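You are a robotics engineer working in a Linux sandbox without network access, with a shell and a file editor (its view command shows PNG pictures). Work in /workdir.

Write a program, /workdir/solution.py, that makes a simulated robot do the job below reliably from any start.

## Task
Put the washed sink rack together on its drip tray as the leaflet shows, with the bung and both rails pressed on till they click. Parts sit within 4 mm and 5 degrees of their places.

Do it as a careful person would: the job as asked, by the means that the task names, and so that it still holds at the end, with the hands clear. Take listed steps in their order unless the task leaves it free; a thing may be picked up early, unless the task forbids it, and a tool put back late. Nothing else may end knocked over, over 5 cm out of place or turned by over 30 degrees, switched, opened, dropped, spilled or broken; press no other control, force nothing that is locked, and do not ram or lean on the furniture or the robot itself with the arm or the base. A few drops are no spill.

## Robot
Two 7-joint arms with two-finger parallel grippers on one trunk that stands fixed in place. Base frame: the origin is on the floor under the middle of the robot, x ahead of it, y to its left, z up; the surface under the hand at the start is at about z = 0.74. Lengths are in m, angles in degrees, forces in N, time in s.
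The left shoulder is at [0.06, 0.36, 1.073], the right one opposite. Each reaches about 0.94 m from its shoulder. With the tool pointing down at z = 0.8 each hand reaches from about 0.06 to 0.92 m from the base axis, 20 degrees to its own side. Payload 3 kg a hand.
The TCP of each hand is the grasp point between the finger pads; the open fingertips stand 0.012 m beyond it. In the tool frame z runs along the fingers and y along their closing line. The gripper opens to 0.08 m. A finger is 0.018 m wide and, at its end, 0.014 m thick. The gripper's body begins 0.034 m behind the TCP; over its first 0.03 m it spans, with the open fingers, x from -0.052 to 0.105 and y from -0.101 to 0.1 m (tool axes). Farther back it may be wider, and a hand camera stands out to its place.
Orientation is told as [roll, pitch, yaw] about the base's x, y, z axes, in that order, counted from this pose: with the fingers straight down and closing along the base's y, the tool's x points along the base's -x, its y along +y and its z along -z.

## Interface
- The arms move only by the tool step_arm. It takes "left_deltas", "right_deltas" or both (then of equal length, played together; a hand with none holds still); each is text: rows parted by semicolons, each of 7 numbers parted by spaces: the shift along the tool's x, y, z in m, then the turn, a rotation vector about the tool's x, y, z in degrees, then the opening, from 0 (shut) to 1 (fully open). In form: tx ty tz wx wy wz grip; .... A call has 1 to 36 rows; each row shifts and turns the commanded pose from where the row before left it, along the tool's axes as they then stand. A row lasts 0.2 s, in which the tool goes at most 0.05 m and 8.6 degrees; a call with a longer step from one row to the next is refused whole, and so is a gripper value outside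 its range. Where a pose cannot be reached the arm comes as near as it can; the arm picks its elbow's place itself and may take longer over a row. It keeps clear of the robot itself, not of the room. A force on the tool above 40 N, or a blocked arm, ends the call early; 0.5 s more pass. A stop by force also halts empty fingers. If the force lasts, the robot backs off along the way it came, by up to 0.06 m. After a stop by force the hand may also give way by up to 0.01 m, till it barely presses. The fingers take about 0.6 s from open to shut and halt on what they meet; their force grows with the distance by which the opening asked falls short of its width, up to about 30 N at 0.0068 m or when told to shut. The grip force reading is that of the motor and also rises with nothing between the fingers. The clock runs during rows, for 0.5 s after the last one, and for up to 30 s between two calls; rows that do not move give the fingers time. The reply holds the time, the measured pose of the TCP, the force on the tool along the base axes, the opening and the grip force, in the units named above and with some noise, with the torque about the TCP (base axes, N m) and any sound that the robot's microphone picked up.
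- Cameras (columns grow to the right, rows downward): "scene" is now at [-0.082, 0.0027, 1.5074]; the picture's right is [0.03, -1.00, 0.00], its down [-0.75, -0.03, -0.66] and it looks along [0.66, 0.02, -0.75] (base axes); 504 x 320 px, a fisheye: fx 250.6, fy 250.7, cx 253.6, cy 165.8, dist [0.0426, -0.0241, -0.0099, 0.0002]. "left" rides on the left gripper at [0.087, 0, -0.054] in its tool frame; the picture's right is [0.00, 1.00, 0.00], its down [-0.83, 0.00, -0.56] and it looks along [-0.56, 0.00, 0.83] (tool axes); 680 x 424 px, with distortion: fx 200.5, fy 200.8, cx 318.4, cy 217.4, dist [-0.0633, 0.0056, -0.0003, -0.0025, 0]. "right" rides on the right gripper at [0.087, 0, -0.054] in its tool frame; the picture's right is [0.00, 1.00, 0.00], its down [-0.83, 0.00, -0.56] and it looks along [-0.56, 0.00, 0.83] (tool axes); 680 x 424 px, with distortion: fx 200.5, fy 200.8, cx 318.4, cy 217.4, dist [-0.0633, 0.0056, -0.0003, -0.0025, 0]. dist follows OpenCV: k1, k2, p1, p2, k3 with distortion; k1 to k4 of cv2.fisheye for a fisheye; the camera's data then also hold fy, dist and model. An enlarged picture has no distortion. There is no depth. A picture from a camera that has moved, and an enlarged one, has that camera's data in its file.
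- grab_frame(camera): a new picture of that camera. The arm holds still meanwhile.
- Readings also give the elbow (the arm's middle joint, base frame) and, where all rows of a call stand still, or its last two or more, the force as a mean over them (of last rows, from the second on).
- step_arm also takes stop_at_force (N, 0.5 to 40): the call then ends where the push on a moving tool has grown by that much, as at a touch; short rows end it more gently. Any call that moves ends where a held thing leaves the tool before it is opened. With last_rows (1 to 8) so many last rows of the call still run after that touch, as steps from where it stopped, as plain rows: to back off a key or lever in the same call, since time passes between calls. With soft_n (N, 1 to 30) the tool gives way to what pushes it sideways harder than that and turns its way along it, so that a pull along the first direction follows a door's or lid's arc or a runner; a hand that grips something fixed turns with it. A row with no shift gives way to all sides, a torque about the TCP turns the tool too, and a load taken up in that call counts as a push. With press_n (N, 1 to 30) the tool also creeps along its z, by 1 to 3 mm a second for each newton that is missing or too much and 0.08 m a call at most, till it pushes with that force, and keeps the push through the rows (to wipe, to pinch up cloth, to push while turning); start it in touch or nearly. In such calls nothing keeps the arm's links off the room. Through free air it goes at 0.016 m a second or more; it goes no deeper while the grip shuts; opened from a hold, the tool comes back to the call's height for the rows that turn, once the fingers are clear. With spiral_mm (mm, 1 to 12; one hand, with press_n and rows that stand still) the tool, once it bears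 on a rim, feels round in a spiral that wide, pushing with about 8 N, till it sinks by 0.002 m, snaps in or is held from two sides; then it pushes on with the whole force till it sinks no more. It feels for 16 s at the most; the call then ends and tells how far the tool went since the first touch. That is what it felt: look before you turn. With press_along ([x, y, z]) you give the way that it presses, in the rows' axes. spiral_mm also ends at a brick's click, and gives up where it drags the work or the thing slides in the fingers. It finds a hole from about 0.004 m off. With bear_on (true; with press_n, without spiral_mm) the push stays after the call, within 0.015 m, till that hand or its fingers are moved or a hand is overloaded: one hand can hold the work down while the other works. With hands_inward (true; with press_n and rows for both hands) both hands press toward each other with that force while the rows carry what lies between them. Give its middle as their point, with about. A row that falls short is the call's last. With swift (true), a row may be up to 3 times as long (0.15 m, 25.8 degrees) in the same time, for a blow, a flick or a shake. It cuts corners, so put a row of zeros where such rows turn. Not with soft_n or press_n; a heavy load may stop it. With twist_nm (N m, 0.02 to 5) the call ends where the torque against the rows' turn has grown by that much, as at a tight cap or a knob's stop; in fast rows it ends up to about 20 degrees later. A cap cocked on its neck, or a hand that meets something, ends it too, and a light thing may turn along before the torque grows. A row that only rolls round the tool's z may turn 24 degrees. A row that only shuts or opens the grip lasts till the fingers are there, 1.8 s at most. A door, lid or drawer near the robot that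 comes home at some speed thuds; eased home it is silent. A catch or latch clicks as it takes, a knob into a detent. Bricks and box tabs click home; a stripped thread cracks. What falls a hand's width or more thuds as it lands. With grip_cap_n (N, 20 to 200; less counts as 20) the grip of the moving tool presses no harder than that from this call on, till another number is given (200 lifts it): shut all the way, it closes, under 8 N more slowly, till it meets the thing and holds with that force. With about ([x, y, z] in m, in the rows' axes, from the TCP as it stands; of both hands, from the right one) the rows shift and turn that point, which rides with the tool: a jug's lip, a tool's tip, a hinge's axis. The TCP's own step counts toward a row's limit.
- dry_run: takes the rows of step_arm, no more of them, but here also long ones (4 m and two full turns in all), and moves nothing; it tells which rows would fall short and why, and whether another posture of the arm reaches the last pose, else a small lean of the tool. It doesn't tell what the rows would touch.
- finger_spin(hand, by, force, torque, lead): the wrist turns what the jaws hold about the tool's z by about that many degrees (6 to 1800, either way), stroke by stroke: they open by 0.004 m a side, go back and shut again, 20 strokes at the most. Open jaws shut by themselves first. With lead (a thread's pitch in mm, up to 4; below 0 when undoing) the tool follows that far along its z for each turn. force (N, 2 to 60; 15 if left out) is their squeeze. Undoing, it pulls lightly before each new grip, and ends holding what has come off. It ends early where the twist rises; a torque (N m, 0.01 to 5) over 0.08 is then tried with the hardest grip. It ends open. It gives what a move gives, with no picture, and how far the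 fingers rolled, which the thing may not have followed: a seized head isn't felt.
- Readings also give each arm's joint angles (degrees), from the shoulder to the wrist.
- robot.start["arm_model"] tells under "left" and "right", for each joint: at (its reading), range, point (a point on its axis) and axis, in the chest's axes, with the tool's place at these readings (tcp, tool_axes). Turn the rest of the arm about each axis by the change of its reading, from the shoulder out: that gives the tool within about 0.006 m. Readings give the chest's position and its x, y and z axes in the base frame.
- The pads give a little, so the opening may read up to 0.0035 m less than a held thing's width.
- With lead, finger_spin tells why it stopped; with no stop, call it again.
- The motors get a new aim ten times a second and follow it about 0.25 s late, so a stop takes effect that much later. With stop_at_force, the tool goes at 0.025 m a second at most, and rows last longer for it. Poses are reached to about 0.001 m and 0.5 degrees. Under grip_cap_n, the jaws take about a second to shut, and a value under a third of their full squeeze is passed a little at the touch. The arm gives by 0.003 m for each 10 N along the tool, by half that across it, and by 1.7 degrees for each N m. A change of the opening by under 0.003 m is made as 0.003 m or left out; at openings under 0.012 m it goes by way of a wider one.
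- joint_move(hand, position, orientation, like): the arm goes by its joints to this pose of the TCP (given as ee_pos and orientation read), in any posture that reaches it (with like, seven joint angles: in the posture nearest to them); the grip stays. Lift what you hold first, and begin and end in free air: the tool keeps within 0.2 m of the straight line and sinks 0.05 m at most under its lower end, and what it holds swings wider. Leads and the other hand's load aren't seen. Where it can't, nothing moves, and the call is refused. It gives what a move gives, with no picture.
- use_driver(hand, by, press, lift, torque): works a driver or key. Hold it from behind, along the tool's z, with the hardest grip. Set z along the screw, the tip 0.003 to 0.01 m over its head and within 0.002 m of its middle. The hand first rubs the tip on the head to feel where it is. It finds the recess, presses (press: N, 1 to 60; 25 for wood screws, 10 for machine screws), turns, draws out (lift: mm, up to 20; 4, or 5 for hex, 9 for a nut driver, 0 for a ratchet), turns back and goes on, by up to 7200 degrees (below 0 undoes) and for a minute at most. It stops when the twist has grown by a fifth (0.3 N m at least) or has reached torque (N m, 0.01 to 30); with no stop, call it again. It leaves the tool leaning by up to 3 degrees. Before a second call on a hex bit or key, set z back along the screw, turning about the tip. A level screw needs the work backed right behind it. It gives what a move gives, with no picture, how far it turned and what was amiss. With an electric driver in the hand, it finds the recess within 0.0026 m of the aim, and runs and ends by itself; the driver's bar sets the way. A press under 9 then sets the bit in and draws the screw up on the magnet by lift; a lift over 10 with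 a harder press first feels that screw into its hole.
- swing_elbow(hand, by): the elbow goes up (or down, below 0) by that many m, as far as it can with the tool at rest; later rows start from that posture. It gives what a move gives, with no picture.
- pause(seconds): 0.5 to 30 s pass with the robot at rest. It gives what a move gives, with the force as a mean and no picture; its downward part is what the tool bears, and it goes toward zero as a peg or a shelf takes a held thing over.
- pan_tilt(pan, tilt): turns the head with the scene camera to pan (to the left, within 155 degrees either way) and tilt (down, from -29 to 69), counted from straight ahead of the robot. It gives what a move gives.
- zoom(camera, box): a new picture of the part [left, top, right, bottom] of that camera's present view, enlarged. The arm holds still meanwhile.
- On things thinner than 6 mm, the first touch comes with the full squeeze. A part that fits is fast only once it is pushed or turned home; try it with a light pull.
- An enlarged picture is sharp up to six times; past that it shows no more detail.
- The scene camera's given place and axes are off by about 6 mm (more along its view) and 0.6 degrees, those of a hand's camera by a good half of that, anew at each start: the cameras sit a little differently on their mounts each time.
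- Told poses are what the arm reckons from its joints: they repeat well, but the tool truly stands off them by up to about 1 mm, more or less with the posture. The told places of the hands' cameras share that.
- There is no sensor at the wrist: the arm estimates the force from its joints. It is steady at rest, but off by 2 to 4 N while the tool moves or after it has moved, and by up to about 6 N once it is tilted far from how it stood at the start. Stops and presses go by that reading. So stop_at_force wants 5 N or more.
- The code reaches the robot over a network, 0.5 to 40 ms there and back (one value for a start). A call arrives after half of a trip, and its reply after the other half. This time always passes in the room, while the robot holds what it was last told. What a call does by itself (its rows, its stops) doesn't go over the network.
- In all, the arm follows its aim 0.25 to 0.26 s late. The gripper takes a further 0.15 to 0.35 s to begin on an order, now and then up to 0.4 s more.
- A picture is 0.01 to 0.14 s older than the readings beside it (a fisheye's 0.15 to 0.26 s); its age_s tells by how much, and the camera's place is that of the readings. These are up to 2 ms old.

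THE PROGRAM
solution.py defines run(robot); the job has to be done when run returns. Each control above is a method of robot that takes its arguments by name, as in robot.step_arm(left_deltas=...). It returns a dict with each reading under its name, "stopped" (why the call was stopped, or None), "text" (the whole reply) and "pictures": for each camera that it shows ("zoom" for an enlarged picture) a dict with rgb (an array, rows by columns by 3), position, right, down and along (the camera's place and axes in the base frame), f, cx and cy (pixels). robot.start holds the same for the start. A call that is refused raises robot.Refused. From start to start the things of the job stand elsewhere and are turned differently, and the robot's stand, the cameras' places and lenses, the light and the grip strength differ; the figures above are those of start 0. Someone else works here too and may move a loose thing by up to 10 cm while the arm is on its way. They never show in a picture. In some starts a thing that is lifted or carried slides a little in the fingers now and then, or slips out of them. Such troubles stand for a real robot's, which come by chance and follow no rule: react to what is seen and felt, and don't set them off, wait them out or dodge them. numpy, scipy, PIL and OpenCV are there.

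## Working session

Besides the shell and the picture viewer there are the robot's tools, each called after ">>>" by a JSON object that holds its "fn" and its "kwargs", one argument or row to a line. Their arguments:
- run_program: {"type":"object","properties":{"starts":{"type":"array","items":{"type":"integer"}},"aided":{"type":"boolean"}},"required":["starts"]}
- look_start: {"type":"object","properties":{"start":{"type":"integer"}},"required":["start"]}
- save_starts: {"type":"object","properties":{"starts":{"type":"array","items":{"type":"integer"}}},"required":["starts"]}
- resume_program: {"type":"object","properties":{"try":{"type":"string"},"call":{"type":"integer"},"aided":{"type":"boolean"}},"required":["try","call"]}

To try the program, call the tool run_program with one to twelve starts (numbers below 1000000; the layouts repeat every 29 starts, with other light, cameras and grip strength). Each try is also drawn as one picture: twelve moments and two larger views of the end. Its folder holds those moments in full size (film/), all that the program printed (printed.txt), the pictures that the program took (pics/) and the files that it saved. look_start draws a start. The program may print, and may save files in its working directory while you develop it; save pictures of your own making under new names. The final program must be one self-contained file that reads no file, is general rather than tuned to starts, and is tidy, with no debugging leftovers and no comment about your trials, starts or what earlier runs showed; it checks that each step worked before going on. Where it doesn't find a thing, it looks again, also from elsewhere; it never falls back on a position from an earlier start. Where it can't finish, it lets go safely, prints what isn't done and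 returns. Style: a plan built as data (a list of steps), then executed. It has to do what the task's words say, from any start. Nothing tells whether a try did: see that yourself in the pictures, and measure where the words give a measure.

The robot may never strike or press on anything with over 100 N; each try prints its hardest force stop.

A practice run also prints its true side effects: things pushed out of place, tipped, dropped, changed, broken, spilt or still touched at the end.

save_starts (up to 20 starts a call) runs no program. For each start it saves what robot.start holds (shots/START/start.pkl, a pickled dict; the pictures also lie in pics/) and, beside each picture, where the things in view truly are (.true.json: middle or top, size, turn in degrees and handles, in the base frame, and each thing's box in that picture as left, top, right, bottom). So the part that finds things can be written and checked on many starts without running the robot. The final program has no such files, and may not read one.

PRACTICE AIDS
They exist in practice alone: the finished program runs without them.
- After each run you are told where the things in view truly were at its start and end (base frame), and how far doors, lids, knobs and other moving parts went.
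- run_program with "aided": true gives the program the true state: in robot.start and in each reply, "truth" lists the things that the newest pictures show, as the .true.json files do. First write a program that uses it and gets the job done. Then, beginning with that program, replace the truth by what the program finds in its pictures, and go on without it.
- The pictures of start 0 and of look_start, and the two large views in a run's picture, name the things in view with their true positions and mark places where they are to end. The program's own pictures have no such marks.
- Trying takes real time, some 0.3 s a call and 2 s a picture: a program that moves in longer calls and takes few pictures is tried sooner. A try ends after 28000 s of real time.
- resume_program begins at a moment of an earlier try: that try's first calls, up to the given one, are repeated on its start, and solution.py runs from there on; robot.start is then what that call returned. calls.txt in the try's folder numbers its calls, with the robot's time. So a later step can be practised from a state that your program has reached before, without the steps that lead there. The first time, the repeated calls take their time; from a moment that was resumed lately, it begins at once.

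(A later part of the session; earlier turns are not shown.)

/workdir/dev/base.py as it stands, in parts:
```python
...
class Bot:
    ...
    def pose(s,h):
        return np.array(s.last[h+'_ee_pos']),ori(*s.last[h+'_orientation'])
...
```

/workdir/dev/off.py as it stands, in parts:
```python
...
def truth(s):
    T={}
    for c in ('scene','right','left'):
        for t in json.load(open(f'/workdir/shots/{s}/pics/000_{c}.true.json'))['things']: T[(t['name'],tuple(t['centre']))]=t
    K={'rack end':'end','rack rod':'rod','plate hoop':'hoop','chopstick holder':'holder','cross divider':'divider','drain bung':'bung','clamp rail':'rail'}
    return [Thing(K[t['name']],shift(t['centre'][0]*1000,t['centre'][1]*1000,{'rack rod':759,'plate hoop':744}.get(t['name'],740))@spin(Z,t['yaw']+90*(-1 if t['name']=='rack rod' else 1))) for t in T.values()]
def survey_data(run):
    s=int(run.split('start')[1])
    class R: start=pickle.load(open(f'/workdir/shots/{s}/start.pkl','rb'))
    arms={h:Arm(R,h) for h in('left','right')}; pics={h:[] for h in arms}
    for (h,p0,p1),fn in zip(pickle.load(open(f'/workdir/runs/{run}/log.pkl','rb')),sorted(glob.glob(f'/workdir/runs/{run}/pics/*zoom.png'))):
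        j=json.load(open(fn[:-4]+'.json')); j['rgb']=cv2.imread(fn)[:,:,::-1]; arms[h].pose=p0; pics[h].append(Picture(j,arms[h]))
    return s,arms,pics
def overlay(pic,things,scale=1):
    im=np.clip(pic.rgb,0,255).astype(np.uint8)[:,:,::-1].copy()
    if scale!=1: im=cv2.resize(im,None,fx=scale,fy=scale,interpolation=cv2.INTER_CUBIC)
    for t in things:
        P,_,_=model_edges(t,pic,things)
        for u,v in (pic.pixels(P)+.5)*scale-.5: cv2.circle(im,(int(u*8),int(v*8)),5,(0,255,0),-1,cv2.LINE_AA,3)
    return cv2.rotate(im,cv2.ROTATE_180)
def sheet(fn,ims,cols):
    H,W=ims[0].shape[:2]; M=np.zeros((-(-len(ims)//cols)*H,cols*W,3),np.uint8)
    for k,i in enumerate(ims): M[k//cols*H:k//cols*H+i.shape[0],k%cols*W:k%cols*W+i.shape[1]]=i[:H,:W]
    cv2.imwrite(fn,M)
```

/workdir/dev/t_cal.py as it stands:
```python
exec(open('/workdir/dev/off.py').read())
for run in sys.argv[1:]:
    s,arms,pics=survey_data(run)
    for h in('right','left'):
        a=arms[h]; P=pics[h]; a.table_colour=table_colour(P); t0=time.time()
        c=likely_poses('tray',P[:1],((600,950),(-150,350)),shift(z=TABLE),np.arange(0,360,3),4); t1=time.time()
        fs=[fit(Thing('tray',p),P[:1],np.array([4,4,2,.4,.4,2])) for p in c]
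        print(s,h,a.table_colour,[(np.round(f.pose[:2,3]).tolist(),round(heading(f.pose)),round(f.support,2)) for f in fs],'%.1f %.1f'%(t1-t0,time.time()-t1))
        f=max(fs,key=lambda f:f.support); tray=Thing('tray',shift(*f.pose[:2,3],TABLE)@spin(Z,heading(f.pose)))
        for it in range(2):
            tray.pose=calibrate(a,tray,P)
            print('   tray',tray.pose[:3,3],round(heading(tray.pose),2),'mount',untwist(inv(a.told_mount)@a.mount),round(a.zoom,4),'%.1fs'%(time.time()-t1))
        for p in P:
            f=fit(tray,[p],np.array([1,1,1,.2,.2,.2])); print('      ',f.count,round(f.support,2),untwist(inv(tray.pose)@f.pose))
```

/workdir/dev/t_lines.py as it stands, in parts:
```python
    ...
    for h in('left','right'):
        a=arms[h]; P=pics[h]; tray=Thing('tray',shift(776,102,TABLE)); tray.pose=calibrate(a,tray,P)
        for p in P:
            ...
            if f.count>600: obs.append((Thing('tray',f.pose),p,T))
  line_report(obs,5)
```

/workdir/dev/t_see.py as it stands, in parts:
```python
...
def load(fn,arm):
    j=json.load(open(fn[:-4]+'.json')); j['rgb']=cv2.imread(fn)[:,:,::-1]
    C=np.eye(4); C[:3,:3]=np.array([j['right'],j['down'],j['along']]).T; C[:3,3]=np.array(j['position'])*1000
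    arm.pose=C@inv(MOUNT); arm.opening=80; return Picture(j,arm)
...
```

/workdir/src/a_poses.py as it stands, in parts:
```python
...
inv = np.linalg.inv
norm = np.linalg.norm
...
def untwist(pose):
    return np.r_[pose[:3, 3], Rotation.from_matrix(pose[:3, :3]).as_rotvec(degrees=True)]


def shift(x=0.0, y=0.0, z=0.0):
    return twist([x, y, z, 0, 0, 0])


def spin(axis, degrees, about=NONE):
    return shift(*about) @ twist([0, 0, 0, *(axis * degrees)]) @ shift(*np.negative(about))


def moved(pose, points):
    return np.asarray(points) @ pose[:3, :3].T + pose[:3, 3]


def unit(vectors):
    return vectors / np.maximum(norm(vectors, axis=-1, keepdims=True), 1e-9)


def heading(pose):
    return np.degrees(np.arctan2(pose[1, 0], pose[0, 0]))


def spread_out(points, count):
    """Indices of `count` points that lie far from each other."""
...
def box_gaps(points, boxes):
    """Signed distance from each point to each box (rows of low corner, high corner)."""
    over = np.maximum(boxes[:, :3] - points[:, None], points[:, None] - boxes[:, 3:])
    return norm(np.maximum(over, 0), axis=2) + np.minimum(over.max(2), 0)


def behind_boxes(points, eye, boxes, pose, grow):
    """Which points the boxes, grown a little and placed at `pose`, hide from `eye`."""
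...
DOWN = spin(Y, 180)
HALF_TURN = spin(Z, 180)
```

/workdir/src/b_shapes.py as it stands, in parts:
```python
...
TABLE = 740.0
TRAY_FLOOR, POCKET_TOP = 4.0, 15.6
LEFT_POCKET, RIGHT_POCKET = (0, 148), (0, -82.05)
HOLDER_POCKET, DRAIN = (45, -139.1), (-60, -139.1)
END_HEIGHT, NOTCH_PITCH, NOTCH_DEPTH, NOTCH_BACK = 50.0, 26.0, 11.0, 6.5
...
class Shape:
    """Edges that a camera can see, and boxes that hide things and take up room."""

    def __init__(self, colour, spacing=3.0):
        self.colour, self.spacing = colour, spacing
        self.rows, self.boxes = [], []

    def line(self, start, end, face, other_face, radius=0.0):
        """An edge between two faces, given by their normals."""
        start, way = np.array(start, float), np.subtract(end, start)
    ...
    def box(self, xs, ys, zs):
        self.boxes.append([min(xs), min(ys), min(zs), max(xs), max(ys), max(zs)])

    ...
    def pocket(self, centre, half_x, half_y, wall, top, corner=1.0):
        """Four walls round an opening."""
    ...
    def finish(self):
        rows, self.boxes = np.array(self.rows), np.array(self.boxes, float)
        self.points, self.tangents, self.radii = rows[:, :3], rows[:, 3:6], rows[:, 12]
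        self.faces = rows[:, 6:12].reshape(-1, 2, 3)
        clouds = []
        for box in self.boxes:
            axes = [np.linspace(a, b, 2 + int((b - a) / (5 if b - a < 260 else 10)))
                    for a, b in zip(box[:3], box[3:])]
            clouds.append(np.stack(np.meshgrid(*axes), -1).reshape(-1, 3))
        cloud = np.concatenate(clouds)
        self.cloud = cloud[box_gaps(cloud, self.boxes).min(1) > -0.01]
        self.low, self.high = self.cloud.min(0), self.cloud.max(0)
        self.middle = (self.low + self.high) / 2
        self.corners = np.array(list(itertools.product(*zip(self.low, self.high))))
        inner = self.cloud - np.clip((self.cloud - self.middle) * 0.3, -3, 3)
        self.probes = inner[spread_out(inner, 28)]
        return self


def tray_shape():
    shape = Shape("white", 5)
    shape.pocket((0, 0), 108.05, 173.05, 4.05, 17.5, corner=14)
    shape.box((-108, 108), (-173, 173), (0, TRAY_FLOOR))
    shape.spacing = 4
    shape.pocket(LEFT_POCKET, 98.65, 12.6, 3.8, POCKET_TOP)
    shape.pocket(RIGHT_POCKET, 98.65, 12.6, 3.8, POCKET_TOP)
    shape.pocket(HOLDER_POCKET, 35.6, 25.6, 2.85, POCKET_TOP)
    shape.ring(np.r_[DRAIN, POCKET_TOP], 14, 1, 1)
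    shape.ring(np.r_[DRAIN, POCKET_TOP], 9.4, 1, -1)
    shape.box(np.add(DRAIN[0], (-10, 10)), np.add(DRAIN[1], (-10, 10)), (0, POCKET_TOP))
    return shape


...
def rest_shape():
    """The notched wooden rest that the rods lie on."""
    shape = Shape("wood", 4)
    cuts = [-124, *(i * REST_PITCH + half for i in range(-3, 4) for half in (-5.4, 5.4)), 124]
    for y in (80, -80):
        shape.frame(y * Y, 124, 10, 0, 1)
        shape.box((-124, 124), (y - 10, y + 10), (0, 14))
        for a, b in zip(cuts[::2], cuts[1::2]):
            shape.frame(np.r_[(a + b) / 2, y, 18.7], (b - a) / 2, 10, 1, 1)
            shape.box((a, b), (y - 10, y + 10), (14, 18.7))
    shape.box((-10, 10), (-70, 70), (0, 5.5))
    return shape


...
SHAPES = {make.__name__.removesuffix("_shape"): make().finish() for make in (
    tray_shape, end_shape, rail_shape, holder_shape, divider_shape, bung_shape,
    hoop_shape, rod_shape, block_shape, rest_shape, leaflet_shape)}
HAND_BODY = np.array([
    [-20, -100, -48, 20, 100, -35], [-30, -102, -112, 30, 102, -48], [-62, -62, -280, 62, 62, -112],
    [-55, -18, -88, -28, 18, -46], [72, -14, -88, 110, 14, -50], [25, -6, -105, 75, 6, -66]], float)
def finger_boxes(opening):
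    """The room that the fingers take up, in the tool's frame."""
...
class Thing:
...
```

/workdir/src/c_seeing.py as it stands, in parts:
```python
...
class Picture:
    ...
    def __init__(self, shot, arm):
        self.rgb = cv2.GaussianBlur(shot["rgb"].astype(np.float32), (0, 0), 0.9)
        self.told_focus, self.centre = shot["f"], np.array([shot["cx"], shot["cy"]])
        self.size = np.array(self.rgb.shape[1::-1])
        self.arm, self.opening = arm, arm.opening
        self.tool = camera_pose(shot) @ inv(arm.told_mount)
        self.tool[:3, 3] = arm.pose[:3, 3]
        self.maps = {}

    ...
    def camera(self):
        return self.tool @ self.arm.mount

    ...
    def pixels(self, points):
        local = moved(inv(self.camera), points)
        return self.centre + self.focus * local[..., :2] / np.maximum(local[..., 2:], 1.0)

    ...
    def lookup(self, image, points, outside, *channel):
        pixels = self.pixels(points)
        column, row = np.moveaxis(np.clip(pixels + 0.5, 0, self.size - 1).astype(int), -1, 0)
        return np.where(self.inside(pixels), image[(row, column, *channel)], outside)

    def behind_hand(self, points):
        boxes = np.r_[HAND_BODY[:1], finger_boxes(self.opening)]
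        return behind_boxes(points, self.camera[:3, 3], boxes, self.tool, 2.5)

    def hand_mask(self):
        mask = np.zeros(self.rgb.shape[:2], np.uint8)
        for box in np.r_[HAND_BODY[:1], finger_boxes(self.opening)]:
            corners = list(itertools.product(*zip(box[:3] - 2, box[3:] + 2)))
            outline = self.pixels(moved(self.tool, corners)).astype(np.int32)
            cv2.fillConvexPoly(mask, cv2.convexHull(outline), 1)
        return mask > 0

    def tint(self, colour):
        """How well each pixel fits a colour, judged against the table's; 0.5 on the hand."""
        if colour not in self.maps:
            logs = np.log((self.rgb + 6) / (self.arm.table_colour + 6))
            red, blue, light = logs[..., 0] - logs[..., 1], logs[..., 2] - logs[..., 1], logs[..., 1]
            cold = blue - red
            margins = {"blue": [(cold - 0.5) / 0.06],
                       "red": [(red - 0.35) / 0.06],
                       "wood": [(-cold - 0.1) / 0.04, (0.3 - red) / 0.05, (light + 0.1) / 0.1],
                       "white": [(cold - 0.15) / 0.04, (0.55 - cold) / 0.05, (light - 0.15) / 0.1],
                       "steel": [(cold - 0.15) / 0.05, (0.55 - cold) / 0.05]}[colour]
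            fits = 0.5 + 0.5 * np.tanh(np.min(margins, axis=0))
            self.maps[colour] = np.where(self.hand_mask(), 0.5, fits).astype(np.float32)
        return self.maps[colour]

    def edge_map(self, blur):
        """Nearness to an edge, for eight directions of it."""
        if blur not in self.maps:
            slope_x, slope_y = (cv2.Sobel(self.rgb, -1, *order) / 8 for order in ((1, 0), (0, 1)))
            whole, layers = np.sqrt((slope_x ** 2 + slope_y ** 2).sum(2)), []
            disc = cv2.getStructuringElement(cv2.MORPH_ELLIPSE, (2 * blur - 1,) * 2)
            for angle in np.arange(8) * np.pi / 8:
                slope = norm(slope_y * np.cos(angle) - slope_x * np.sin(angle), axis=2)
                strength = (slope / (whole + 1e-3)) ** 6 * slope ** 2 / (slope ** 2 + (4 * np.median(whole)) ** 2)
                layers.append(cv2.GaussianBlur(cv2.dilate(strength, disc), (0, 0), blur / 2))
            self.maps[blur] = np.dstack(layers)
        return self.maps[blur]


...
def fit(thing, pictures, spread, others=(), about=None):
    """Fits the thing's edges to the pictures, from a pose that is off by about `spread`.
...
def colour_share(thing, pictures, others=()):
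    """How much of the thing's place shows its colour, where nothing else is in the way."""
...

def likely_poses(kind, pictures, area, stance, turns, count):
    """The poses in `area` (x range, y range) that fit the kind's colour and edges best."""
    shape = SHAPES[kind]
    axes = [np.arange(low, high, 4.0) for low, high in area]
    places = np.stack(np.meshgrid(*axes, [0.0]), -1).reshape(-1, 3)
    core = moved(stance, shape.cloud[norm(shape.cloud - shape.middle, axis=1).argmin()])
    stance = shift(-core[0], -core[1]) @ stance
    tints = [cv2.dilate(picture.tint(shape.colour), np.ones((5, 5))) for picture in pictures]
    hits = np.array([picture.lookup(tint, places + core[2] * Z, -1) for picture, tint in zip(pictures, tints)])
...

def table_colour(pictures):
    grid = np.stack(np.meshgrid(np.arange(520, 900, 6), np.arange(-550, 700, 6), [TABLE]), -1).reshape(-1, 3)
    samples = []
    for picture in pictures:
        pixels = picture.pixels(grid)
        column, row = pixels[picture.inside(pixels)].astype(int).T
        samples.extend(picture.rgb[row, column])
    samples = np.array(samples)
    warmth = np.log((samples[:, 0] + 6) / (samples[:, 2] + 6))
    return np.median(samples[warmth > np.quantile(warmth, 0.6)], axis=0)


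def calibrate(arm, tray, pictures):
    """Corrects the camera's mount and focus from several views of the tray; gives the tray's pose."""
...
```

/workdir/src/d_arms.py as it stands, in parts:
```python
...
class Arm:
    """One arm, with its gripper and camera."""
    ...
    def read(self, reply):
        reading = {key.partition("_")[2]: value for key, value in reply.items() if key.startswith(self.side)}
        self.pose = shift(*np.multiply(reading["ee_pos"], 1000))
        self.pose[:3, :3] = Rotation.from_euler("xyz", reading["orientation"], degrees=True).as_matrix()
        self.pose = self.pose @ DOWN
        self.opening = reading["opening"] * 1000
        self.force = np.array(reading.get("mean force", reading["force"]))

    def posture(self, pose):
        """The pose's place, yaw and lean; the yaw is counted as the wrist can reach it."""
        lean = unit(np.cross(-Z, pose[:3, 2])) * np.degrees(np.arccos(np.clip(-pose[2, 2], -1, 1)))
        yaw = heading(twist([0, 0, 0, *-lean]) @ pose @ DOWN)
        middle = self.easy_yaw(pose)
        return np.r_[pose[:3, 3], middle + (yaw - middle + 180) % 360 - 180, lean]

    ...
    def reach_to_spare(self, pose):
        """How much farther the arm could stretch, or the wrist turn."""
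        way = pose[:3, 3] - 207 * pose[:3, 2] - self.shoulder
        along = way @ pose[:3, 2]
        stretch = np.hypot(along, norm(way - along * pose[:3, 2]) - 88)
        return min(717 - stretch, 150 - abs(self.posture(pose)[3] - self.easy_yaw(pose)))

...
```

```bash
cd /workdir; python3 - <<'E'
p='src/b_shapes.py'; s=open(p).read()
s=s.replace("(0, 148), (0, -82.05)","(0, 150), (0, -80)").replace("(45, -139.1), (-60, -139.1)","(45, -137), (-60, -137)")
s=s.replace("shape.pocket((0, 0), 108.05, 173.05, 4.05, 17.5, corner=14)","shape.pocket((0, 0), 108, 171, 4, 17.7, corner=14)").replace("shape.box((-108, 108), (-173, 173), (0, TRAY_FLOOR))","shape.box((-108, 108), (-171, 171), (0, TRAY_FLOOR))")
open(p,'w').write(s)
E
sed -i 's/shift(776,102,TABLE)/shift(776,100,TABLE)/; s/line_report(obs,5)/line_report(obs,1.5)/' dev/t_lines.py dev/t_det.py; python3 dev/t_lines.py; python3 dev/t_cal.py 012_start1 012_start2 012_start8 012_start10 012_start13 | grep "tray" | awk 'NR%2==0'
```

```text
x  -175.00   17.70 n  815  now 0.86 best 0.90  move  0.00  0.30
x  -171.00   17.70 n  777  now 0.69 best 0.80  move -0.05 -0.60
x  -165.45   15.60 n  378  now 0.83 best 0.92  move -0.05  0.40
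x  -162.60   15.60 n  357  now 0.58 best 0.59  move  0.05 -0.30
x  -111.40   15.60 n  357  now 0.63 best 0.68  move -0.20  0.40
x  -108.55   15.60 n  378  now 0.83 best 0.85  move  0.10  0.00
x   -96.40   15.60 n 1050  now 0.85 best 0.88  move -0.05  0.20
x   -92.60   15.60 n 1008  now 0.84 best 0.85  move  0.05 -0.20
x   -67.40   15.60 n 1008  now 0.89 best 0.91  move -0.10  0.10
x   -63.60   15.60 n 1050  now 0.71 best 0.75  move  0.15 -0.20
x   133.60   15.60 n  929  now 0.87 best 0.90  move  0.05 -0.30
x   137.40   15.60 n  886  now 0.78 best 0.83  move -0.05  0.40
x   162.60   15.60 n  866  now 0.78 best 0.81  move  0.10 -0.40
x   166.40   15.60 n  901  now 0.90 best 0.96  move -0.05  0.40
x   171.00   17.70 n  666  now 0.77 best 0.94  move -0.05 -0.50
x   175.00   17.70 n  702  now 0.83 best 0.86  move  0.00  0.30
y  -112.00   17.70 n 1246  now 0.81 best 0.81  move -0.05 -0.10
y  -108.00   17.70 n 1213  now 0.89 best 0.89  move  0.00 -0.10
y  -102.45   15.60 n  273  now 0.88 best 0.91  move  0.10  0.10
y   -98.65   15.60 n  195  now 0.84 best 0.91  move  0.15  0.20
y     6.55   15.60 n  273  now 0.65 best 0.76  move -0.55  0.40
y     9.40   15.60 n  252  now 0.90 best 0.93  move -0.05  0.30
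y    80.60   15.60 n  252  now 0.71 best 0.82  move  0.00 -0.50
y    83.45   15.60 n  273  now 0.64 best 0.84  move -0.65  1.50
y    98.65   15.60 n  209  now 0.81 best 0.88  move -0.05 -0.30
y   102.45   15.60 n  292  now 0.79 best 0.95  move -0.30  0.90
y   108.00   17.70 n 1302  now 0.60 best 0.78  move  0.20 -0.90
y   112.00   17.70 n 1344  now 0.80 best 0.95  move -0.15  0.70
   tray [774.7   99.39 740.  ] -0.04 mount [-0.52  2.21 -8.41  0.02  0.07 -0.14] 1.0035 1.7s
   tray [774.6   99.24 740.  ] -0.39 mount [ 0.69  2.97 -4.75 -0.44  0.    0.6 ] 1.0037 1.5s
   tray [776.03  98.92 740.  ] -0.03 mount [-0.19 -3.74  0.03 -0.1   0.13 -0.26] 1.0049 2.1s
   tray [775.01  99.9  740.  ] -0.11 mount [ 0.3   1.6  -5.26 -0.16 -0.07 -0.02] 1.0061 1.4s
   tray [775.56 100.11 740.  ] -0.06 mount [ 0.99 -2.69  1.96  0.31 -0.11 -0.21] 1.0042 1.6s
   tray [775.7   99.77 740.  ] -0.06 mount [ 2.44 -0.13 -1.61  0.15  0.27 -0.29] 1.0009 1.5s
   tray [775.12  99.39 740.  ] -0.06 mount [ 1.43 -3.65  4.66  0.06  0.3  -0.32] 1.0026 1.7s
   tray [776.19 100.26 740.  ] -0.01 mount [-3.88 -1.59 -1.73 -0.32 -0.12  0.09] 0.9997 1.3s
   tray [773.26 100.15 740.  ] 0.07 mount [ 1.18 -0.27  0.75 -0.13  0.33  0.12] 1.0047 1.5s
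   tray [774.54 100.12 740.  ] -0.07 mount [-1.19  0.99 -9.26 -0.15 -0.02 -0.17] 1.0078 1.7s
```

```bash
cd /workdir; python3 - <<'E'
p='src/c_seeing.py'; s=open(p).read()
a=s.index('def likely_poses'); b=s.index('def table_colour')
s=s[:a]+'''def likely_poses(kind, pictures, area, stance, turns, count, known=()):
    """The poses in `area` (x range, y range) that fit the kind's colour and edges best."""
    shape = SHAPES[kind]
    axes = [np.arange(low, high, 4.0) for low, high in area]
    places = np.stack(np.meshgrid(*axes, [0.0]), -1).reshape(-1, 3)
    core = moved(stance, shape.probes[norm(shape.probes - shape.middle, axis=1).argmin()])
    stance = shift(-core[0], -core[1]) @ stance
    views = [(picture, picture.unexplained(shape.colour, known)) for picture in pictures]
    hits = np.array([picture.lookup(cv2.dilate(tint, np.ones((5, 5))), places + core[2] * Z, 0.45)
                     for picture, tint in views])
    order = np.argsort(-hits.mean(0))[:2500]
    places = places[order[(hits.max(0)[order] > 0.6) & (hits.mean(0)[order] > 0.4)]]
    if not len(places):
        return []
    poses = np.array([spin(Z, turn) @ stance for turn in turns])
    spots = np.array([moved(pose, shape.probes) for pose in poses])
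    colour = np.mean([[picture.lookup(tint, places[:, None] + probes, 0.45).mean(1) for probes in spots]
                      for picture, tint in views], axis=0)
    order = np.argsort(-colour.ravel())[:2000]
    turn_of, place_of = np.unravel_index(order, colour.shape)
    poses, colour = poses[turn_of], colour.ravel()[order]
    poses[:, :3, 3] += places[place_of]
    some = spread_out(shape.points, 90)
    rotate = poses[:, :3, :3].transpose(0, 2, 1)
    points, along = shape.points[some] @ rotate + poses[:, None, :3, 3], shape.tangents[some] @ rotate
    total, seen = 0, 1e-6
    for picture in pictures:
        sight = picture.camera[:3, 3] - points
        facing = np.max([((shape.faces[some, i] @ rotate) * sight).sum(2) for i in (0, 1)], axis=0) >= 0
        outline = points - unit(np.cross(along, sight)) * shape.radii[some, None]
        way = picture.pixels(outline + along) - picture.pixels(outline)
        direction = np.round(np.arctan2(way[..., 1], way[..., 0]) * 8 / np.pi).astype(int) % 8
        blur = int(np.clip(2.2 * picture.focus / np.median(norm(sight, axis=2)), 2, 8))
        total = total + (facing * picture.lookup(picture.edge_map(blur), outline, 0.3, direction)).sum(1)
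        seen = seen + facing.sum(1)
    chosen, marks = [], shape.probes[:4]
    for index in np.argsort(-(colour + total / seen)):
        if all(norm(moved(poses[index], marks) - moved(pose, marks), axis=1).max() > 12 for pose in chosen):
            chosen.append(poses[index])
            if len(chosen) == count:
                break
    return chosen


'''+s[b:]
a=s.index('    def hand_mask'); b=s.index('    def tint(')
s=s[:a]+'''    def mask(self, boxes, pose):
        """The pixels that these boxes cover."""
        mask = np.zeros(self.rgb.shape[:2], np.uint8)
        for box in boxes:
            corners = moved(pose, list(itertools.product(*zip(box[:3] - 2, box[3:] + 2))))
            outline = np.clip(self.pixels(corners), -3e4, 3e4).astype(np.int32)
            cv2.fillConvexPoly(mask, cv2.convexHull(outline), 1)
        return mask > 0

'''+s[b:]
s=s.replace("self.maps[colour] = np.where(self.hand_mask(), 0.5, fits).astype(np.float32)","self.maps[colour] = np.where(self.mask(self.hand, self.tool), 0.45, fits).astype(np.float32)")
s=s.replace('''        boxes = np.r_[HAND_BODY[:1], finger_boxes(self.opening)]
        return behind_boxes(points, self.camera[:3, 3], boxes, self.tool, 2.5)''','''        return behind_boxes(points, self.camera[:3, 3], self.hand, self.tool, 2.5)''')
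s=s.replace("self.arm, self.opening = arm, arm.opening","self.arm, self.hand = arm, np.r_[HAND_BODY[:1], finger_boxes(arm.opening)]")
s=s.replace("judged against the table's; 0.5 on the hand.","judged against the table's; undecided on the hand.")
s=s.replace('''    def edge_map(self, blur):''','''    def unexplained(self, colour, known):
        """The tint, undecided where a known thing accounts for it or may hide it."""
        tint = self.tint(colour).copy()
        for thing in known:
            covered = self.mask(thing.shape.boxes, thing.pose)
            tint[covered] = 0.45 if thing.shape.colour == colour else np.maximum(tint[covered], 0.45)
        return tint

    def edge_map(self, blur):''')
open(p,'w').write(s)
p='src/b_shapes.py'; s=open(p).read()
s=s.replace('''        self.rows, self.boxes = [], []
''','''        self.rows, self.boxes, self.probes = [], [], []
''')
s=s.replace("self.probes = inner[spread_out(inner, 28)]","self.probes = np.array(self.probes) if self.probes else inner[spread_out(inner, 28)]")
s=s.replace('''            shape.box((a, b), (y - 10, y + 10), (14, 18.7))
''','''            shape.box((a, b), (y - 10, y + 10), (14, 18.7))
            shape.probes += [((a + b) / 2, y + aside, 18.7) for aside in (-5, 5)]
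''')
s=s.replace('"""Edges that a camera can see, and boxes that hide things and take up room."""','"""Edges that a camera can see, probes that show its colour, and boxes that take up room."""')
open(p,'w').write(s)
E
cat > dev/t_det.py <<'E'
exec(open('/workdir/dev/off.py').read())
LEAN=spin(Y,25)
def detect(kind,P,things,area,turns,n=5,stance=np.eye(4),spread=(3,3,0,0,0,3)):
    t0=time.time(); c=likely_poses(kind,P,area,shift(z=TABLE)@stance,turns,n,things); t1=time.time(); out=[]
    for p in c:
        t=Thing(kind,p); f=fit(t,P,np.array(spread),things,about=shift(*p[:3,3])@spin(Z,heading(p))); t.pose=f.pose
        out.append((f.support,colour_share(t,P,things),f.count,t))
    out.sort(key=lambda o:-o[0]-o[1])
    print('  ',kind,' | '.join('%.0f %.0f %.0f s%.2f c%.2f n%d'%(*o[3].pose[:2,3],heading(o[3].pose),*o[:3]) for o in out),'%.1f %.1f'%(t1-t0,time.time()-t1))
    return [o[3] for o in out]
for run in sys.argv[1:]:
    s,arms,pics=survey_data(run); print(run); T=truth(s)
    for h in('left','right'):
        a=arms[h]; P=pics[h]; a.table_colour=table_colour(P)
        tray=Thing('tray',shift(776,100,TABLE)); tray.pose=calibrate(a,tray,P)
    things=[tray]; ALL=pics['left']+pics['right']; R=pics['right']; L=pics['left']
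    area=((480,1000),(-480,680))
    things+=detect('leaflet',ALL[:2]+R[:3],things,((880,1150),(-300,400)),np.arange(-24,25,4),2,LEAN,(4,6,0,0,2,2))[:1]; print(untwist(things[-1].pose))
    for kind,P,turns,k in(('holder',R,np.arange(0,180,8),1),('end',R,np.arange(0,360,4),2),('divider',R,np.arange(0,180,8),1),('rail',ALL,np.arange(0,180,4),2),('bung',R,[0],1),('block',R,np.arange(0,180,6),1),('rest',L,np.arange(0,180,3),1)):
      for _ in range(k):
        t=detect(kind,P,things,area,turns,3)[0]; things.append(t)
        print('        miss %.1f'%min(norm(t.pose[:2,3]-o.pose[:2,3]) for o in T)) if kind not in('block',) else 0
    sheet(f'/tmp/d{s}.png',[overlay(p,things) for p in ALL[:3]+R],3)
E
python3 dev/t_det.py 012_start1 012_start10 012_start13
```

```text
012_start1
   leaflet 992 39 4 s0.59 c0.85 n397 | 989 95 4 s0.49 c0.88 n403 1.4 0.2
[992.16  39.08 740.    -0.76  24.83   3.46]
   holder 592 -251 157 s0.47 c1.00 n856 | 593 -252 155 s0.40 c1.00 n840 | 803 -150 98 s0.18 c0.79 n1124 1.6 0.4
        miss 0.8
   end 818 -125 7 s0.73 c1.00 n2052 | 819 -125 -173 s0.59 c1.00 n2031 | 844 -121 -173 s0.48 c0.94 n2031 3.1 0.5
        miss 0.8
   end 777 -189 -176 s0.78 c1.00 n1439 | 777 -189 4 s0.60 c1.00 n1479 | 803 -187 -176 s0.60 c0.91 n1485 2.0 0.5
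        miss 0.2
   divider 480 67 88 s0.11 c0.99 n316 | 476 80 33 s0.10 c0.99 n297 | 482 79 74 s0.10 c0.99 n314 1.1 0.2
        miss 90.5
   rail 556 19 80 s0.67 c0.98 n1483 | 613 265 90 s0.65 c0.97 n1271 | 557 26 80 s0.50 c0.95 n1511 1.7 0.4
        miss 0.7
   rail 613 265 90 s0.65 c0.97 n1271 | 613 265 90 s0.65 c0.97 n1273 | 613 258 90 s0.45 c0.90 n1285 0.9 0.4
        miss 0.4
   bung 711 -243 0 s0.52 c0.98 n288 | 715 -249 -0 s0.18 c0.80 n307 | 714 -236 -0 s0.16 c0.80 n283 0.1 0.2
        miss 0.7
   block 842 -323 3 s0.64 c0.85 n531 | 842 -323 3 s0.63 c0.85 n531 | 842 -323 3 s0.63 c0.85 n532 0.8 0.3
   rest 810 465 4 s0.61 c0.93 n942 | 810 465 4 s0.60 c0.93 n942 | 842 467 4 s0.53 c0.83 n941 0.7 0.3
        miss 0.4
012_start10
   leaflet 989 50 -7 s0.55 c0.85 n409 | 995 104 -7 s0.51 c0.88 n422 1.2 0.1
[989.1   50.45 740.     1.38  24.07  -6.51]
   holder 621 -240 17 s0.58 c0.99 n855 | 620 -239 9 s0.31 c1.00 n808 | 620 -241 -174 s0.29 c1.00 n777 1.4 0.3
        miss 1.1
   end 823 -115 7 s0.75 c1.00 n2060 | 823 -115 -173 s0.61 c1.00 n2042 | 848 -112 7 s0.60 c0.92 n2082 2.9 0.4
        miss 0.7
   end 796 -186 -175 s0.75 c0.99 n1545 | 796 -186 5 s0.59 c1.00 n1583 | 821 -184 -175 s0.58 c0.92 n1600 1.9 0.4
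        miss 0.6
   divider 731 -345 159 s0.60 c0.94 n759 | 729 -347 152 s0.41 c0.90 n746 | 739 -356 92 s0.36 c0.79 n691 1.0 0.3
        miss 1.1
   rail 616 -17 95 s0.60 c0.98 n1628 | 564 145 88 s0.51 c0.95 n1461 | 614 -4 95 s0.36 c0.92 n1630 1.6 0.5
        miss 0.9
   rail 564 145 88 s0.51 c0.95 n1461 | 564 157 88 s0.30 c0.91 n1447 | 564 132 88 s0.30 c0.88 n1458 1.0 0.4
        miss 1.1
   bung 603 -152 0 s0.69 c1.00 n315 | 599 -148 0 s0.15 c0.88 n327 | 996 -92 0 s0.00 c0.00 n0 0.1 0.1
        miss 0.2
   block 923 -295 10 s0.70 c0.83 n625 | 923 -295 10 s0.70 c0.83 n625 | 935 -292 10 s0.43 c0.79 n640 0.9 0.3
   rest 738 458 162 s0.54 c0.92 n904 | 708 468 162 s0.49 c0.81 n848 | 769 448 162 s0.46 c0.81 n954 0.7 0.3
        miss 1.4
012_start13
   leaflet 986 145 -2 s0.58 c0.90 n401 | 987 145 -2 s0.57 c0.89 n400 1.3 0.2
[986.26 144.51 740.     0.35  25.58  -1.58]
   holder 717 -251 173 s0.52 c1.00 n892 | 717 -251 -7 s0.52 c1.00 n892 | 717 -251 172 s0.52 c1.00 n894 1.6 0.3
        miss 1.6
   end 786 -180 -173 s0.72 c1.00 n1535 | 739 -121 3 s0.71 c1.00 n1903 | 739 -121 -177 s0.57 c1.00 n1887 3.2 0.4
        miss 1.2
   end 739 -121 3 s0.73 c1.00 n1845 | 739 -121 -177 s0.58 c1.00 n1829 | 765 -120 3 s0.57 c0.90 n1958 2.1 0.5
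        miss 1.9
   divider 595 -261 -168 s0.58 c0.70 n753 | 595 -261 12 s0.60 c0.69 n753 | 585 -274 79 s0.27 c0.64 n747 1.1 0.3
        miss 1.7
   rail 567 3 100 s0.59 c0.97 n1587 | 568 225 79 s0.51 c0.93 n1285 | 563 26 100 s0.35 c0.90 n1586 1.6 0.5
        miss 1.8
   rail 568 225 79 s0.51 c0.93 n1285 | 572 247 79 s0.30 c0.86 n1260 | 565 210 79 s0.29 c0.86 n1294 1.0 0.4
        miss 0.5
   bung 584 -151 -0 s0.63 c1.00 n395 | 580 -148 -0 s0.21 c0.95 n369 | 579 -159 0 s0.13 c0.68 n400 0.1 0.2
        miss 1.4
   block 836 -300 20 s0.77 c0.75 n514 | 836 -300 20 s0.76 c0.75 n514 | 848 -295 20 s0.46 c0.69 n536 1.0 0.2
   rest 810 444 172 s0.60 c0.98 n1047 | 779 448 172 s0.55 c0.87 n1010 | 846 439 172 s0.49 c0.87 n1114 0.6 0.3
        miss 1.0
```

```bash
cd /workdir; python3 - <<'E'
p='src/c_seeing.py'; s=open(p).read()
old=s[s.index('    order = np.argsort(-hits.mean(0))[:2500]'):s.index('    if not len(places):')]
new='''    places, hits = places[hits.max(0) > 0.6], hits.mean(0)[hits.max(0) > 0.6]
    circle = [spin(Z, turn)[:3, 0] * 0.7 * norm(shape.high - shape.low) + TABLE * Z for turn in range(0, 360, 45)]
    around = np.mean([picture.lookup(tint, places[:, None] + circle, 0.45).mean(1) for picture, tint in views], axis=0)
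    order = np.argsort(around / 2 - hits)[:2000]
    places, around = places[order], around[order]
'''
s=s.replace(old,new).replace('''                      for picture, tint in views], axis=0)
    order = np.argsort(-colour.ravel())[:2000]''','''                      for picture, tint in views], axis=0) - around / 2
    order = np.argsort(-colour.ravel())[:2000]''')
open(p,'w').write(s)
E
python3 dev/t_det.py 012_start1 012_start2 012_start8 | grep -E "miss|divider|leaflet|block" | tr '\n' ' ' | sed 's/  */ /g; s/leaflet/\nleaflet/g'
cat > src/e_planning.py <<'E'

# ------------------------------------------------------------------------- planning

@dataclass
class Grip:
    """The tool's pose on a part: as it comes, and as it stands once the pads have lined the part up."""
    coming: np.ndarray
    holding: np.ndarray
    width: float
    play: float
    cost: float


def grips_round(spot, width, play, cost, yaws=(0, 180), pitches=(0,), rolls=(0,), depths=(0,), round_bar=False):
    """Grips with `spot` between the pads, `depth` nearer to the fingertips than the TCP."""
    for yaw, pitch, roll, depth in itertools.product(yaws, pitches, rolls, depths):
        upright = shift(*spot) @ spin(Z, yaw) @ spin(Y, pitch)
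        coming, holding = (upright @ spin(X, angle) @ DOWN @ shift(z=-depth) for angle in (roll, roll * round_bar))
        effort = abs(pitch) / 15 + abs(roll) / (30 if round_bar else 4) + abs(depth - depths[0]) / 3
        yield Grip(coming, holding, width, play, cost + effort)


def all_grips(kind):
    pitches = (0, 8, -8, 16, -16, 24, -24, 32, -32)
    if kind == "bung":
        yield from grips_round((0, 0, 18), 26, 4, 0, range(0, 360, 10), pitches[:5], (0, 6, -6), (4.5, 7))
    if kind == "end":
        for x in np.arange(-65, 66, 13):
            yield from grips_round((x, 0, 42), 24, 3, (x / 30) ** 2, pitches=pitches, rolls=(0, 4, -4), depths=(0, 3, 6))
    if kind == "rod":
        for x, yaw in itertools.product((30, 40), (0, 180)):
            yield from grips_round((x if yaw else -x, 0, 0), 10, 3.5, (x - 30) / 10, (yaw,), pitches[:5],
                                   range(-40, 41, 8), (4, 6), round_bar=True)
    if kind == "rail":
        for x in np.arange(-40, 41, 10):
            yield from grips_round((x, 0, 7), 24, 4, (x / 25) ** 2, pitches=pitches[:5], rolls=(0, 4, -4, 8, -8),
                                   depths=(7, 9, 11))
    if kind == "hoop":
        for x in (0, 10, -10, 20, -20):
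            yield from grips_round((x, 0, 65), 6, 5, (x / 15) ** 2, pitches=pitches, rolls=(0, 10, -10, 20, -20),
                                   depths=(3,), round_bar=True)
    if kind == "holder":
        for x in (0, 10, -10, 20, -20):
            yield from grips_round((x, 0, 83), 50, 5, (x / 15) ** 2, pitches=pitches, depths=(0, 4, 8))
        for x in (33.5, -33.5):
            yield from grips_round((x, 0, 83), 3, 6, 0.5, (90, 270), pitches, depths=(0, 4))
    if kind == "divider":
        for x in (0, 10, -10, 20, -20):
            yield from grips_round((x, 0, 100), 3, 6, (x / 15) ** 2, pitches=pitches, depths=(3,))


def room_round(boxes, pose, things):
    """The least gap between each box at `pose` and the table or any of the things."""
    middles, halves = (boxes[:, :3] + boxes[:, 3:]) / 2, (boxes[:, 3:] - boxes[:, :3]) / 2
    gaps = moved(pose, middles)[:, 2] - halves @ np.abs(pose[2, :3]) - TABLE
    low, high, back = boxes[:, :3].min(0) - 20, boxes[:, 3:].max(0) + 20, inv(pose)
    for thing in things:
        corners = moved(back @ thing.pose, thing.shape.corners)
        if (corners.min(0) < high).all() and (corners.max(0) > low).all():
            points = moved(back @ thing.pose, thing.shape.cloud)
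            points = points[((points > low) & (points < high)).all(1)]
            if len(points):
                gaps = np.minimum(gaps, box_gaps(points, boxes).min(0))
    return np.minimum(gaps, 20)


def hand_room(tool, opening, things, part):
    """The room that the hand has to spare; only its fingers may come near `part`."""
    body = room_round(HAND_BODY, tool, [*things, part]) - (2, 3, 10, 4, 4, 4)
    return min(body.min(), room_round(finger_boxes(opening), tool, things).min())


def stance_cost(arm, tool, opening, things, part):
    """What speaks against the hand standing there: too far a reach, too little room."""
    reach = min(arm.reach_to_spare(tool), arm.reach_to_spare(shift(z=30) @ tool))
    if reach < 0:
        return np.inf
    room = min(hand_room(tool @ shift(z=-back), opening, things, part) for back in (0, 20))
    return 2 * np.exp(-reach / 8) + 8 * np.exp(-room / 1.5) if room > -1 else np.inf


def best_grip(arm, part, seats, things):
    """The cheapest way to take the part and set it on one of the seats: cost, grip, seat."""
    best, things = (np.inf, None, None), [thing for thing in things if thing is not part]
    setting = {}
    for grip in sorted(all_grips(part.kind), key=lambda grip: grip.cost):
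        if grip.cost >= best[0]:
            break
        cost = grip.cost + stance_cost(arm, part.pose @ grip.coming, grip.width + 2 * grip.play, things, part)
        for seat in seats:
            if cost < best[0]:
                tool = seat @ grip.holding
                key = (tool.round(1) + 0.0).tobytes()
                if key not in setting:
                    setting[key] = stance_cost(arm, tool, grip.width + 3, things, Thing(part.kind, seat))
                    setting[key] += norm(arm.posture(tool)[4:]) / 40
                if cost + setting[key] < best[0]:
                    best = cost + setting[key], grip, seat
    return best
E
cat > dev/t_plan.py <<'E'
exec(open('/workdir/dev/off.py').read())
class R: start=pickle.load(open(f'/workdir/shots/0/start.pkl','rb'))
A={h:Arm(R,h) for h in('left','right')}
def layout(s):
    T=truth(s); tray=Thing('tray',shift(775,100,TABLE)); of=lambda k:[t for t in T if t.kind==k]
    rods=sorted(of('rod'),key=lambda t:t.pose[0,3]); hoops=of('hoop')
    T+=[tray,Thing('leaflet',shift(985,60,TABLE)@spin(Y,25))]
    if len(rods)==7: T.append(Thing('rest',shift(z=-19)@rods[3].pose@spin(Z,-90)))
    if len(hoops)==2: p=hoops[0].pose.copy(); p[:3,3]=(hoops[0].pose[:3,3]+hoops[1].pose[:3,3])/2-4*Z; T.append(Thing('block',p))
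    return T,tray,rods,of
def show(name,h,t,seats,T):
    t0=time.time(); c,g,seat=best_grip(A[h],t,seats,T); a=A[h]
    if g is None: print('  ',name,h,'NONE <<<<<<<<<<<<<<<<<'); t.pose=seats[0]; return
    o=[x for x in T if x is not t]; pk=t.pose@g.coming; pl=seat@g.holding
    if c>THR: print('  ',name,h,'cost %.1f'%c,'at',g.coming[:3,3].round(),'pick',a.posture(pk)[3:].round(),'reach %.0f room %.1f'%(a.reach_to_spare(pk),hand_room(pk,g.width+2*g.play,o,t)),'| place',a.posture(pl)[3:].round(),'reach %.0f room %.1f'%(a.reach_to_spare(pl),hand_room(pl,g.width+3,o,Thing(t.kind,seat))),'%.1fs'%(time.time()-t0))
    t.pose=seat
both=lambda p:[p,p@HALF_TURN]
THR=float(sys.argv[1])
for s in map(int,sys.argv[2:]):
    T,tray,rods,of=layout(s); print('start',s,len(T)); P=tray.pose
    if of('bung'): show('bung','right',of('bung')[0],[P@shift(*DRAIN,6.9)@spin(Z,a) for a in range(0,360,10)],T)
    ends=sorted(of('end'),key=lambda t:-t.pose[1,3])
    if len(ends)<2: continue
    LE=P@shift(*LEFT_POCKET,4)@HALF_TURN; RE=P@shift(*RIGHT_POCKET,4)
    show('endR','right',ends[0],[RE],T)
    show('endL>','right',ends[1],[P@shift(0,y,4)@HALF_TURN for y in(-20,-30)],T)
    show('endL','left',ends[1],[LE],T)
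    for i,r in enumerate(rods): show('rod%d'%i,'left',r,[P@shift(78-26*i,35,48)@spin(Z,y)@spin(X,a) for y in(90,-90) for a in range(-80,81,8)],T)
    rails=sorted(of('rail'),key=lambda t:-t.pose[1,3])
    for r,h,e in zip(rails,('left','right'),(LE,RE)): show('rail',h,r,both(e@shift(z=50)),T)
    hoops=sorted(of('hoop'),key=lambda t:t.pose[1,3])
    if len(hoops)==2:
      show('hoop>','right',hoops[0],both(RE@shift(z=54)),T); show('hoopL','left',hoops[0],both(LE@shift(z=54)),T); show('hoopR','right',hoops[1],both(RE@shift(z=54)),T)
    if of('holder'): show('holder','right',of('holder')[0],both(P@shift(*HOLDER_POCKET,4)),T)
    if of('divider'): show('divider','right',of('divider')[0],both(P@shift(*HOLDER_POCKET,7)),T)
E
python3 dev/t_plan.py 0 8
```

```text
 
leaflet 992 39 4 s0.59 c0.85 n397 | 989 95 4 s0.49 c0.88 n403 1.3 0.2 miss 0.8 miss 0.8 miss 0.2 divider 585 -340 24 s0.55 c0.62 n680 | 505 -142 50 s0.13 c0.84 n331 | 582 -337 6 s0.26 c0.60 n678 1.0 0.3 miss 0.4 miss 0.7 miss 0.4 miss 0.7 block 842 -323 3 s0.64 c0.85 n531 | 842 -323 3 s0.63 c0.85 n531 | 842 -323 3 s0.63 c0.85 n532 1.0 0.3 miss 0.4 
leaflet 962 118 -0 s0.55 c0.87 n431 | 962 108 -0 s0.53 c0.89 n432 1.2 0.1 miss 0.4 miss 1.8 miss 1.2 divider 576 -263 22 s0.59 c0.73 n732 | 574 -259 14 s0.39 c0.69 n723 | 564 -271 23 s0.25 c0.66 n685 1.1 0.3 miss 0.8 miss 1.2 miss 1.1 miss 1.2 block 848 -308 19 s0.71 c0.72 n520 | 848 -307 19 s0.71 c0.72 n520 | 848 -307 19 s0.71 c0.72 n520 1.0 0.3 miss 0.7 
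leaflet 1007 59 -2 s0.54 c0.88 n387 | 1007 59 -3 s0.54 c0.88 n387 1.2 0.1 miss 0.8 miss 0.6 miss 0.7 divider 999 -179 176 s0.23 c0.95 n888 | 1001 -187 168 s0.21 c0.92 n890 | 1001 -182 153 s0.21 c0.92 n886 1.0 0.3 miss 190.1 miss 1.2 miss 1.5 miss 0.6 block 826 -289 158 s0.71 c0.78 n551 | 826 -289 158 s0.71 c0.78 n551 | 838 -294 158 s0.46 c0.71 n547 0.9 0.3 miss 0.3 start 8 20
   bung right NONE <<<<<<<<<<<<<<<<<
   endR right cost 1.0 at [-13.   0.  42.] pick [-2. -0. -8.  0.] reach 67 room 10.0 | place [ 0.  0. -8.  0.] reach 25 room 10.0 0.4s
   endL> right cost 2.2 at [13.  0. 42.] pick [180.  -0. -16.   0.] reach 28 room 6.3 | place [180.  -0. -16.   0.] reach 14 room 10.0 0.6s
   endL left cost 0.1 at [ 0.  0. 42.] pick [-0. -0. -0.  0.] reach 32 room 10.0 | place [ 0. -0. -0.  0.] reach 77 room 10.0 0.3s
   rod0 left cost 0.8 at [30. -0.  4.] pick [-88.  -0.  -0.   0.] reach 97 room 4.6 | place [-90.  -0. -16.   0.] reach 33 room 10.0 0.2s
   rod1 left cost 1.7 at [30. -0.  4.] pick [-88.  -0.  -0.   0.] reach 82 room 4.6 | place [-90.  -0. -40.   0.] reach 100 room 4.7 0.9s
   rod2 left cost 1.6 at [30. -0.  4.] pick [-88.  -0.  -0.   0.] reach 51 room 4.6 | place [-90.  -0. -40.   0.] reach 120 room 5.1 0.8s
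   rod3 left cost 2.4 at [30. -0.  6.] pick [-88.  -0.  -0.   0.] reach 20 room 4.6 | place [-90.  -0. -32.   0.] reach 120 room 4.5 1.5s
   rod4 left cost 2.6 at [-30.   1.   4.] pick [92.  0. -8.  0.] reach 17 room 3.4 | place [-90.  -0. -40.   0.] reach 121 room 4.9 0.8s
   rod5 left cost 2.9 at [30.  2.  5.] pick [-88.   1. -24.   0.] reach 24 room 5.2 | place [-90.  -0. -40.   0.] reach 121 room 6.9 0.9s
   rod6 left NONE <<<<<<<<<<<<<<<<<
   rail left cost 2.7 at [ 0.  1. 18.] pick [-89.   0.  -4.   0.] reach 123 room 4.9 | place [ 0. -0. -0.  0.] reach 79 room 7.5 0.6s
   rail right cost 2.3 at [20.  0. 16.] pick [84.  0. -0.  0.] reach 143 room 5.0 | place [180.   0.   0.  -0.] reach 11 room 5.5 0.6s
   hoop> right cost 0.9 at [-0.  0. 68.] pick [-22.  -3.  -7.   0.] reach 67 room 10.0 | place [ 0.  0. -8.  0.] reach 20 room 10.0 0.1s
   hoopL left cost 0.4 at [-0.  0. 68.] pick [ 0.  0. -0.  0.] reach 13 room 10.0 | place [ 0. -0. -0.  0.] reach 82 room 10.0 0.1s
   hoopR right cost 0.9 at [-0.  0. 68.] pick [-22.  -3.  -7.   0.] reach 48 room 10.0 | place [ 0.  0. -8.  0.] reach 20 room 10.0 0.1s
   holder right cost 1.4 at [-34.   0.  83.] pick [74.  8. -2.  0.] reach 134 room 10.0 | place [90.  8. -0.  0.] reach 20 room 10.0 0.1s
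   divider right cost 1.6 at [-10.   0. 103.] pick [16.  2. -8.  0.] reach 118 room 10.0 | place [ 0.  0. -8.  0.] reach 14 room 6.6 0.1s
```

```bash
cd /workdir; python3 - <<'E'
p='src/e_planning.py'; s=open(p).read()
s=s.replace('''(yaw,), pitches[:5],
                                   range(-40, 41, 8), (4, 6), round_bar=True)''','''(yaw,), pitches[:3],
                                   range(-32, 33, 4), (4, 6, 8), round_bar=True)''')
open(p,'w').write(s)
E
(python3 dev/t_plan.py 4.5 0 1 2 3 4 5 6 7 8 9 > /tmp/a.txt &  python3 dev/t_plan.py 4.5 10 11 12 13 14 15 16 17 18 19 > /tmp/b.txt; wait); cat /tmp/a.txt /tmp/b.txt
```

```text
start 0 20
   endR right cost 10.7 at [50.  0. 47.] pick [182.   1. -24.   0.] reach 29 room 1.6 | place [180.  -0. -24.   0.] reach 9 room 10.0 4.3s
   endL> right NONE <<<<<<<<<<<<<<<<<
start 1 20
start 2 20
start 3 20
   hoopR right cost 5.5 at [-21.  -1.  68.] pick [181.  10. -16.   0.] reach 1 room 6.1 | place [181.  10. -16.   0.] reach 42 room 10.0 0.3s
start 4 20
start 5 20
start 6 20
start 7 20
   bung right cost 5.5 at [-1.  2. 25.] pick [112. -13. -11.   0.] reach 96 room 2.5 | place [ 90. -16.   0.   0.] reach 40 room 5.6 4.1s
   endL> right cost 6.0 at [-26.   0.  42.] pick [186.   3. -24.   0.] reach 22 room 3.8 | place [180.  -0. -24.   0.] reach 3 room 3.2 2.7s
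start 8 20
   bung right NONE <<<<<<<<<<<<<<<<<
   rod6 left cost 5.1 at [-30.   4.   7.] pick [ 92.   1. -28.   0.] reach 7 room 3.2 | place [-90.  -0. -36.   0.] reach 122 room 7.3 0.5s
start 9 20
   endL> right cost 5.3 at [-26.   0.  42.] pick [173.  -3. -24.   0.] reach 35 room 8.0 | place [180.  -0. -24.   0.] reach 3 room 3.2 2.3s
start 10 20
start 11 20
start 12 20
   endR right cost 9.6 at [-67.   0.  48.] pick [ -3.  -5. -16.   0.] reach 83 room 4.2 | place [  0.   0. -16.   0.] reach 75 room 10.0 4.7s
   endL> right cost 9.5 at [67. -0. 45.] pick [ -1.  -1. -32.   0.] reach 89 room 3.5 | place [  0.  -0. -32.   0.] reach 71 room 5.9 4.1s
   rail right cost 10.7 at [-20.   1.  16.] pick [90.  0. -8.  0.] reach 95 room 0.3 | place [ 0.  0. -0.  0.] reach 11 room 5.5 2.8s
start 13 20
   endL> right cost 5.5 at [-26.   0.  42.] pick [187.   3. -24.   0.] reach 22 room 6.0 | place [180.  -0. -24.   0.] reach 3 room 3.2 2.8s
start 14 20
   endL> right cost 8.0 at [65.  0. 42.] pick [  1.  -3. -16.   0.] reach 93 room 3.4 | place [  0.  -0. -16.   0.] reach 56 room 8.4 2.9s
start 15 20
start 16 20
start 17 20
   endL> right cost 6.8 at [39.  0. 42.] pick [ 4. -3. -8.  0.] reach 94 room 1.4 | place [ 0. -0. -8.  0.] reach 16 room 10.0 3.1s
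   rail left cost 4.5 at [-30.   1.  18.] pick [-81.   1.  -4.   0.] reach 130 room 3.7 | place [ 0. -0. -0.  0.] reach 50 room 7.5 1.8s
start 18 20
start 19 20
```

```bash
cd /workdir; cat > dev/t_top.py <<'E'
src=open('/workdir/dev/t_plan.py').read(); exec(src[:src.index('THR=float')])
ims=[]
for s in map(int,sys.argv[1:]):
    T,tray,rods,of=layout(s); im=np.full((520,560,3),255,np.uint8)
    for t in T:
        for b in t.shape.boxes:
            if t.kind=='leaflet': continue
            c=moved(t.pose,[(b[0],b[1],0),(b[3],b[1],0),(b[3],b[4],0),(b[0],b[4],0)])
            cv2.polylines(im,[np.c_[140-c[:,1],1000-c[:,0]].astype(np.int32)],True,(0,0,255) if t.kind=='bung' else (0,0,0),1)
    cv2.putText(im,str(s),(500,30),0,1,(0,0,0)); ims.append(im)
sheet('/tmp/m.png',ims,3)
E
python3 dev/t_top.py 0 7 8 12 14 17
```

```text
(no output)
```

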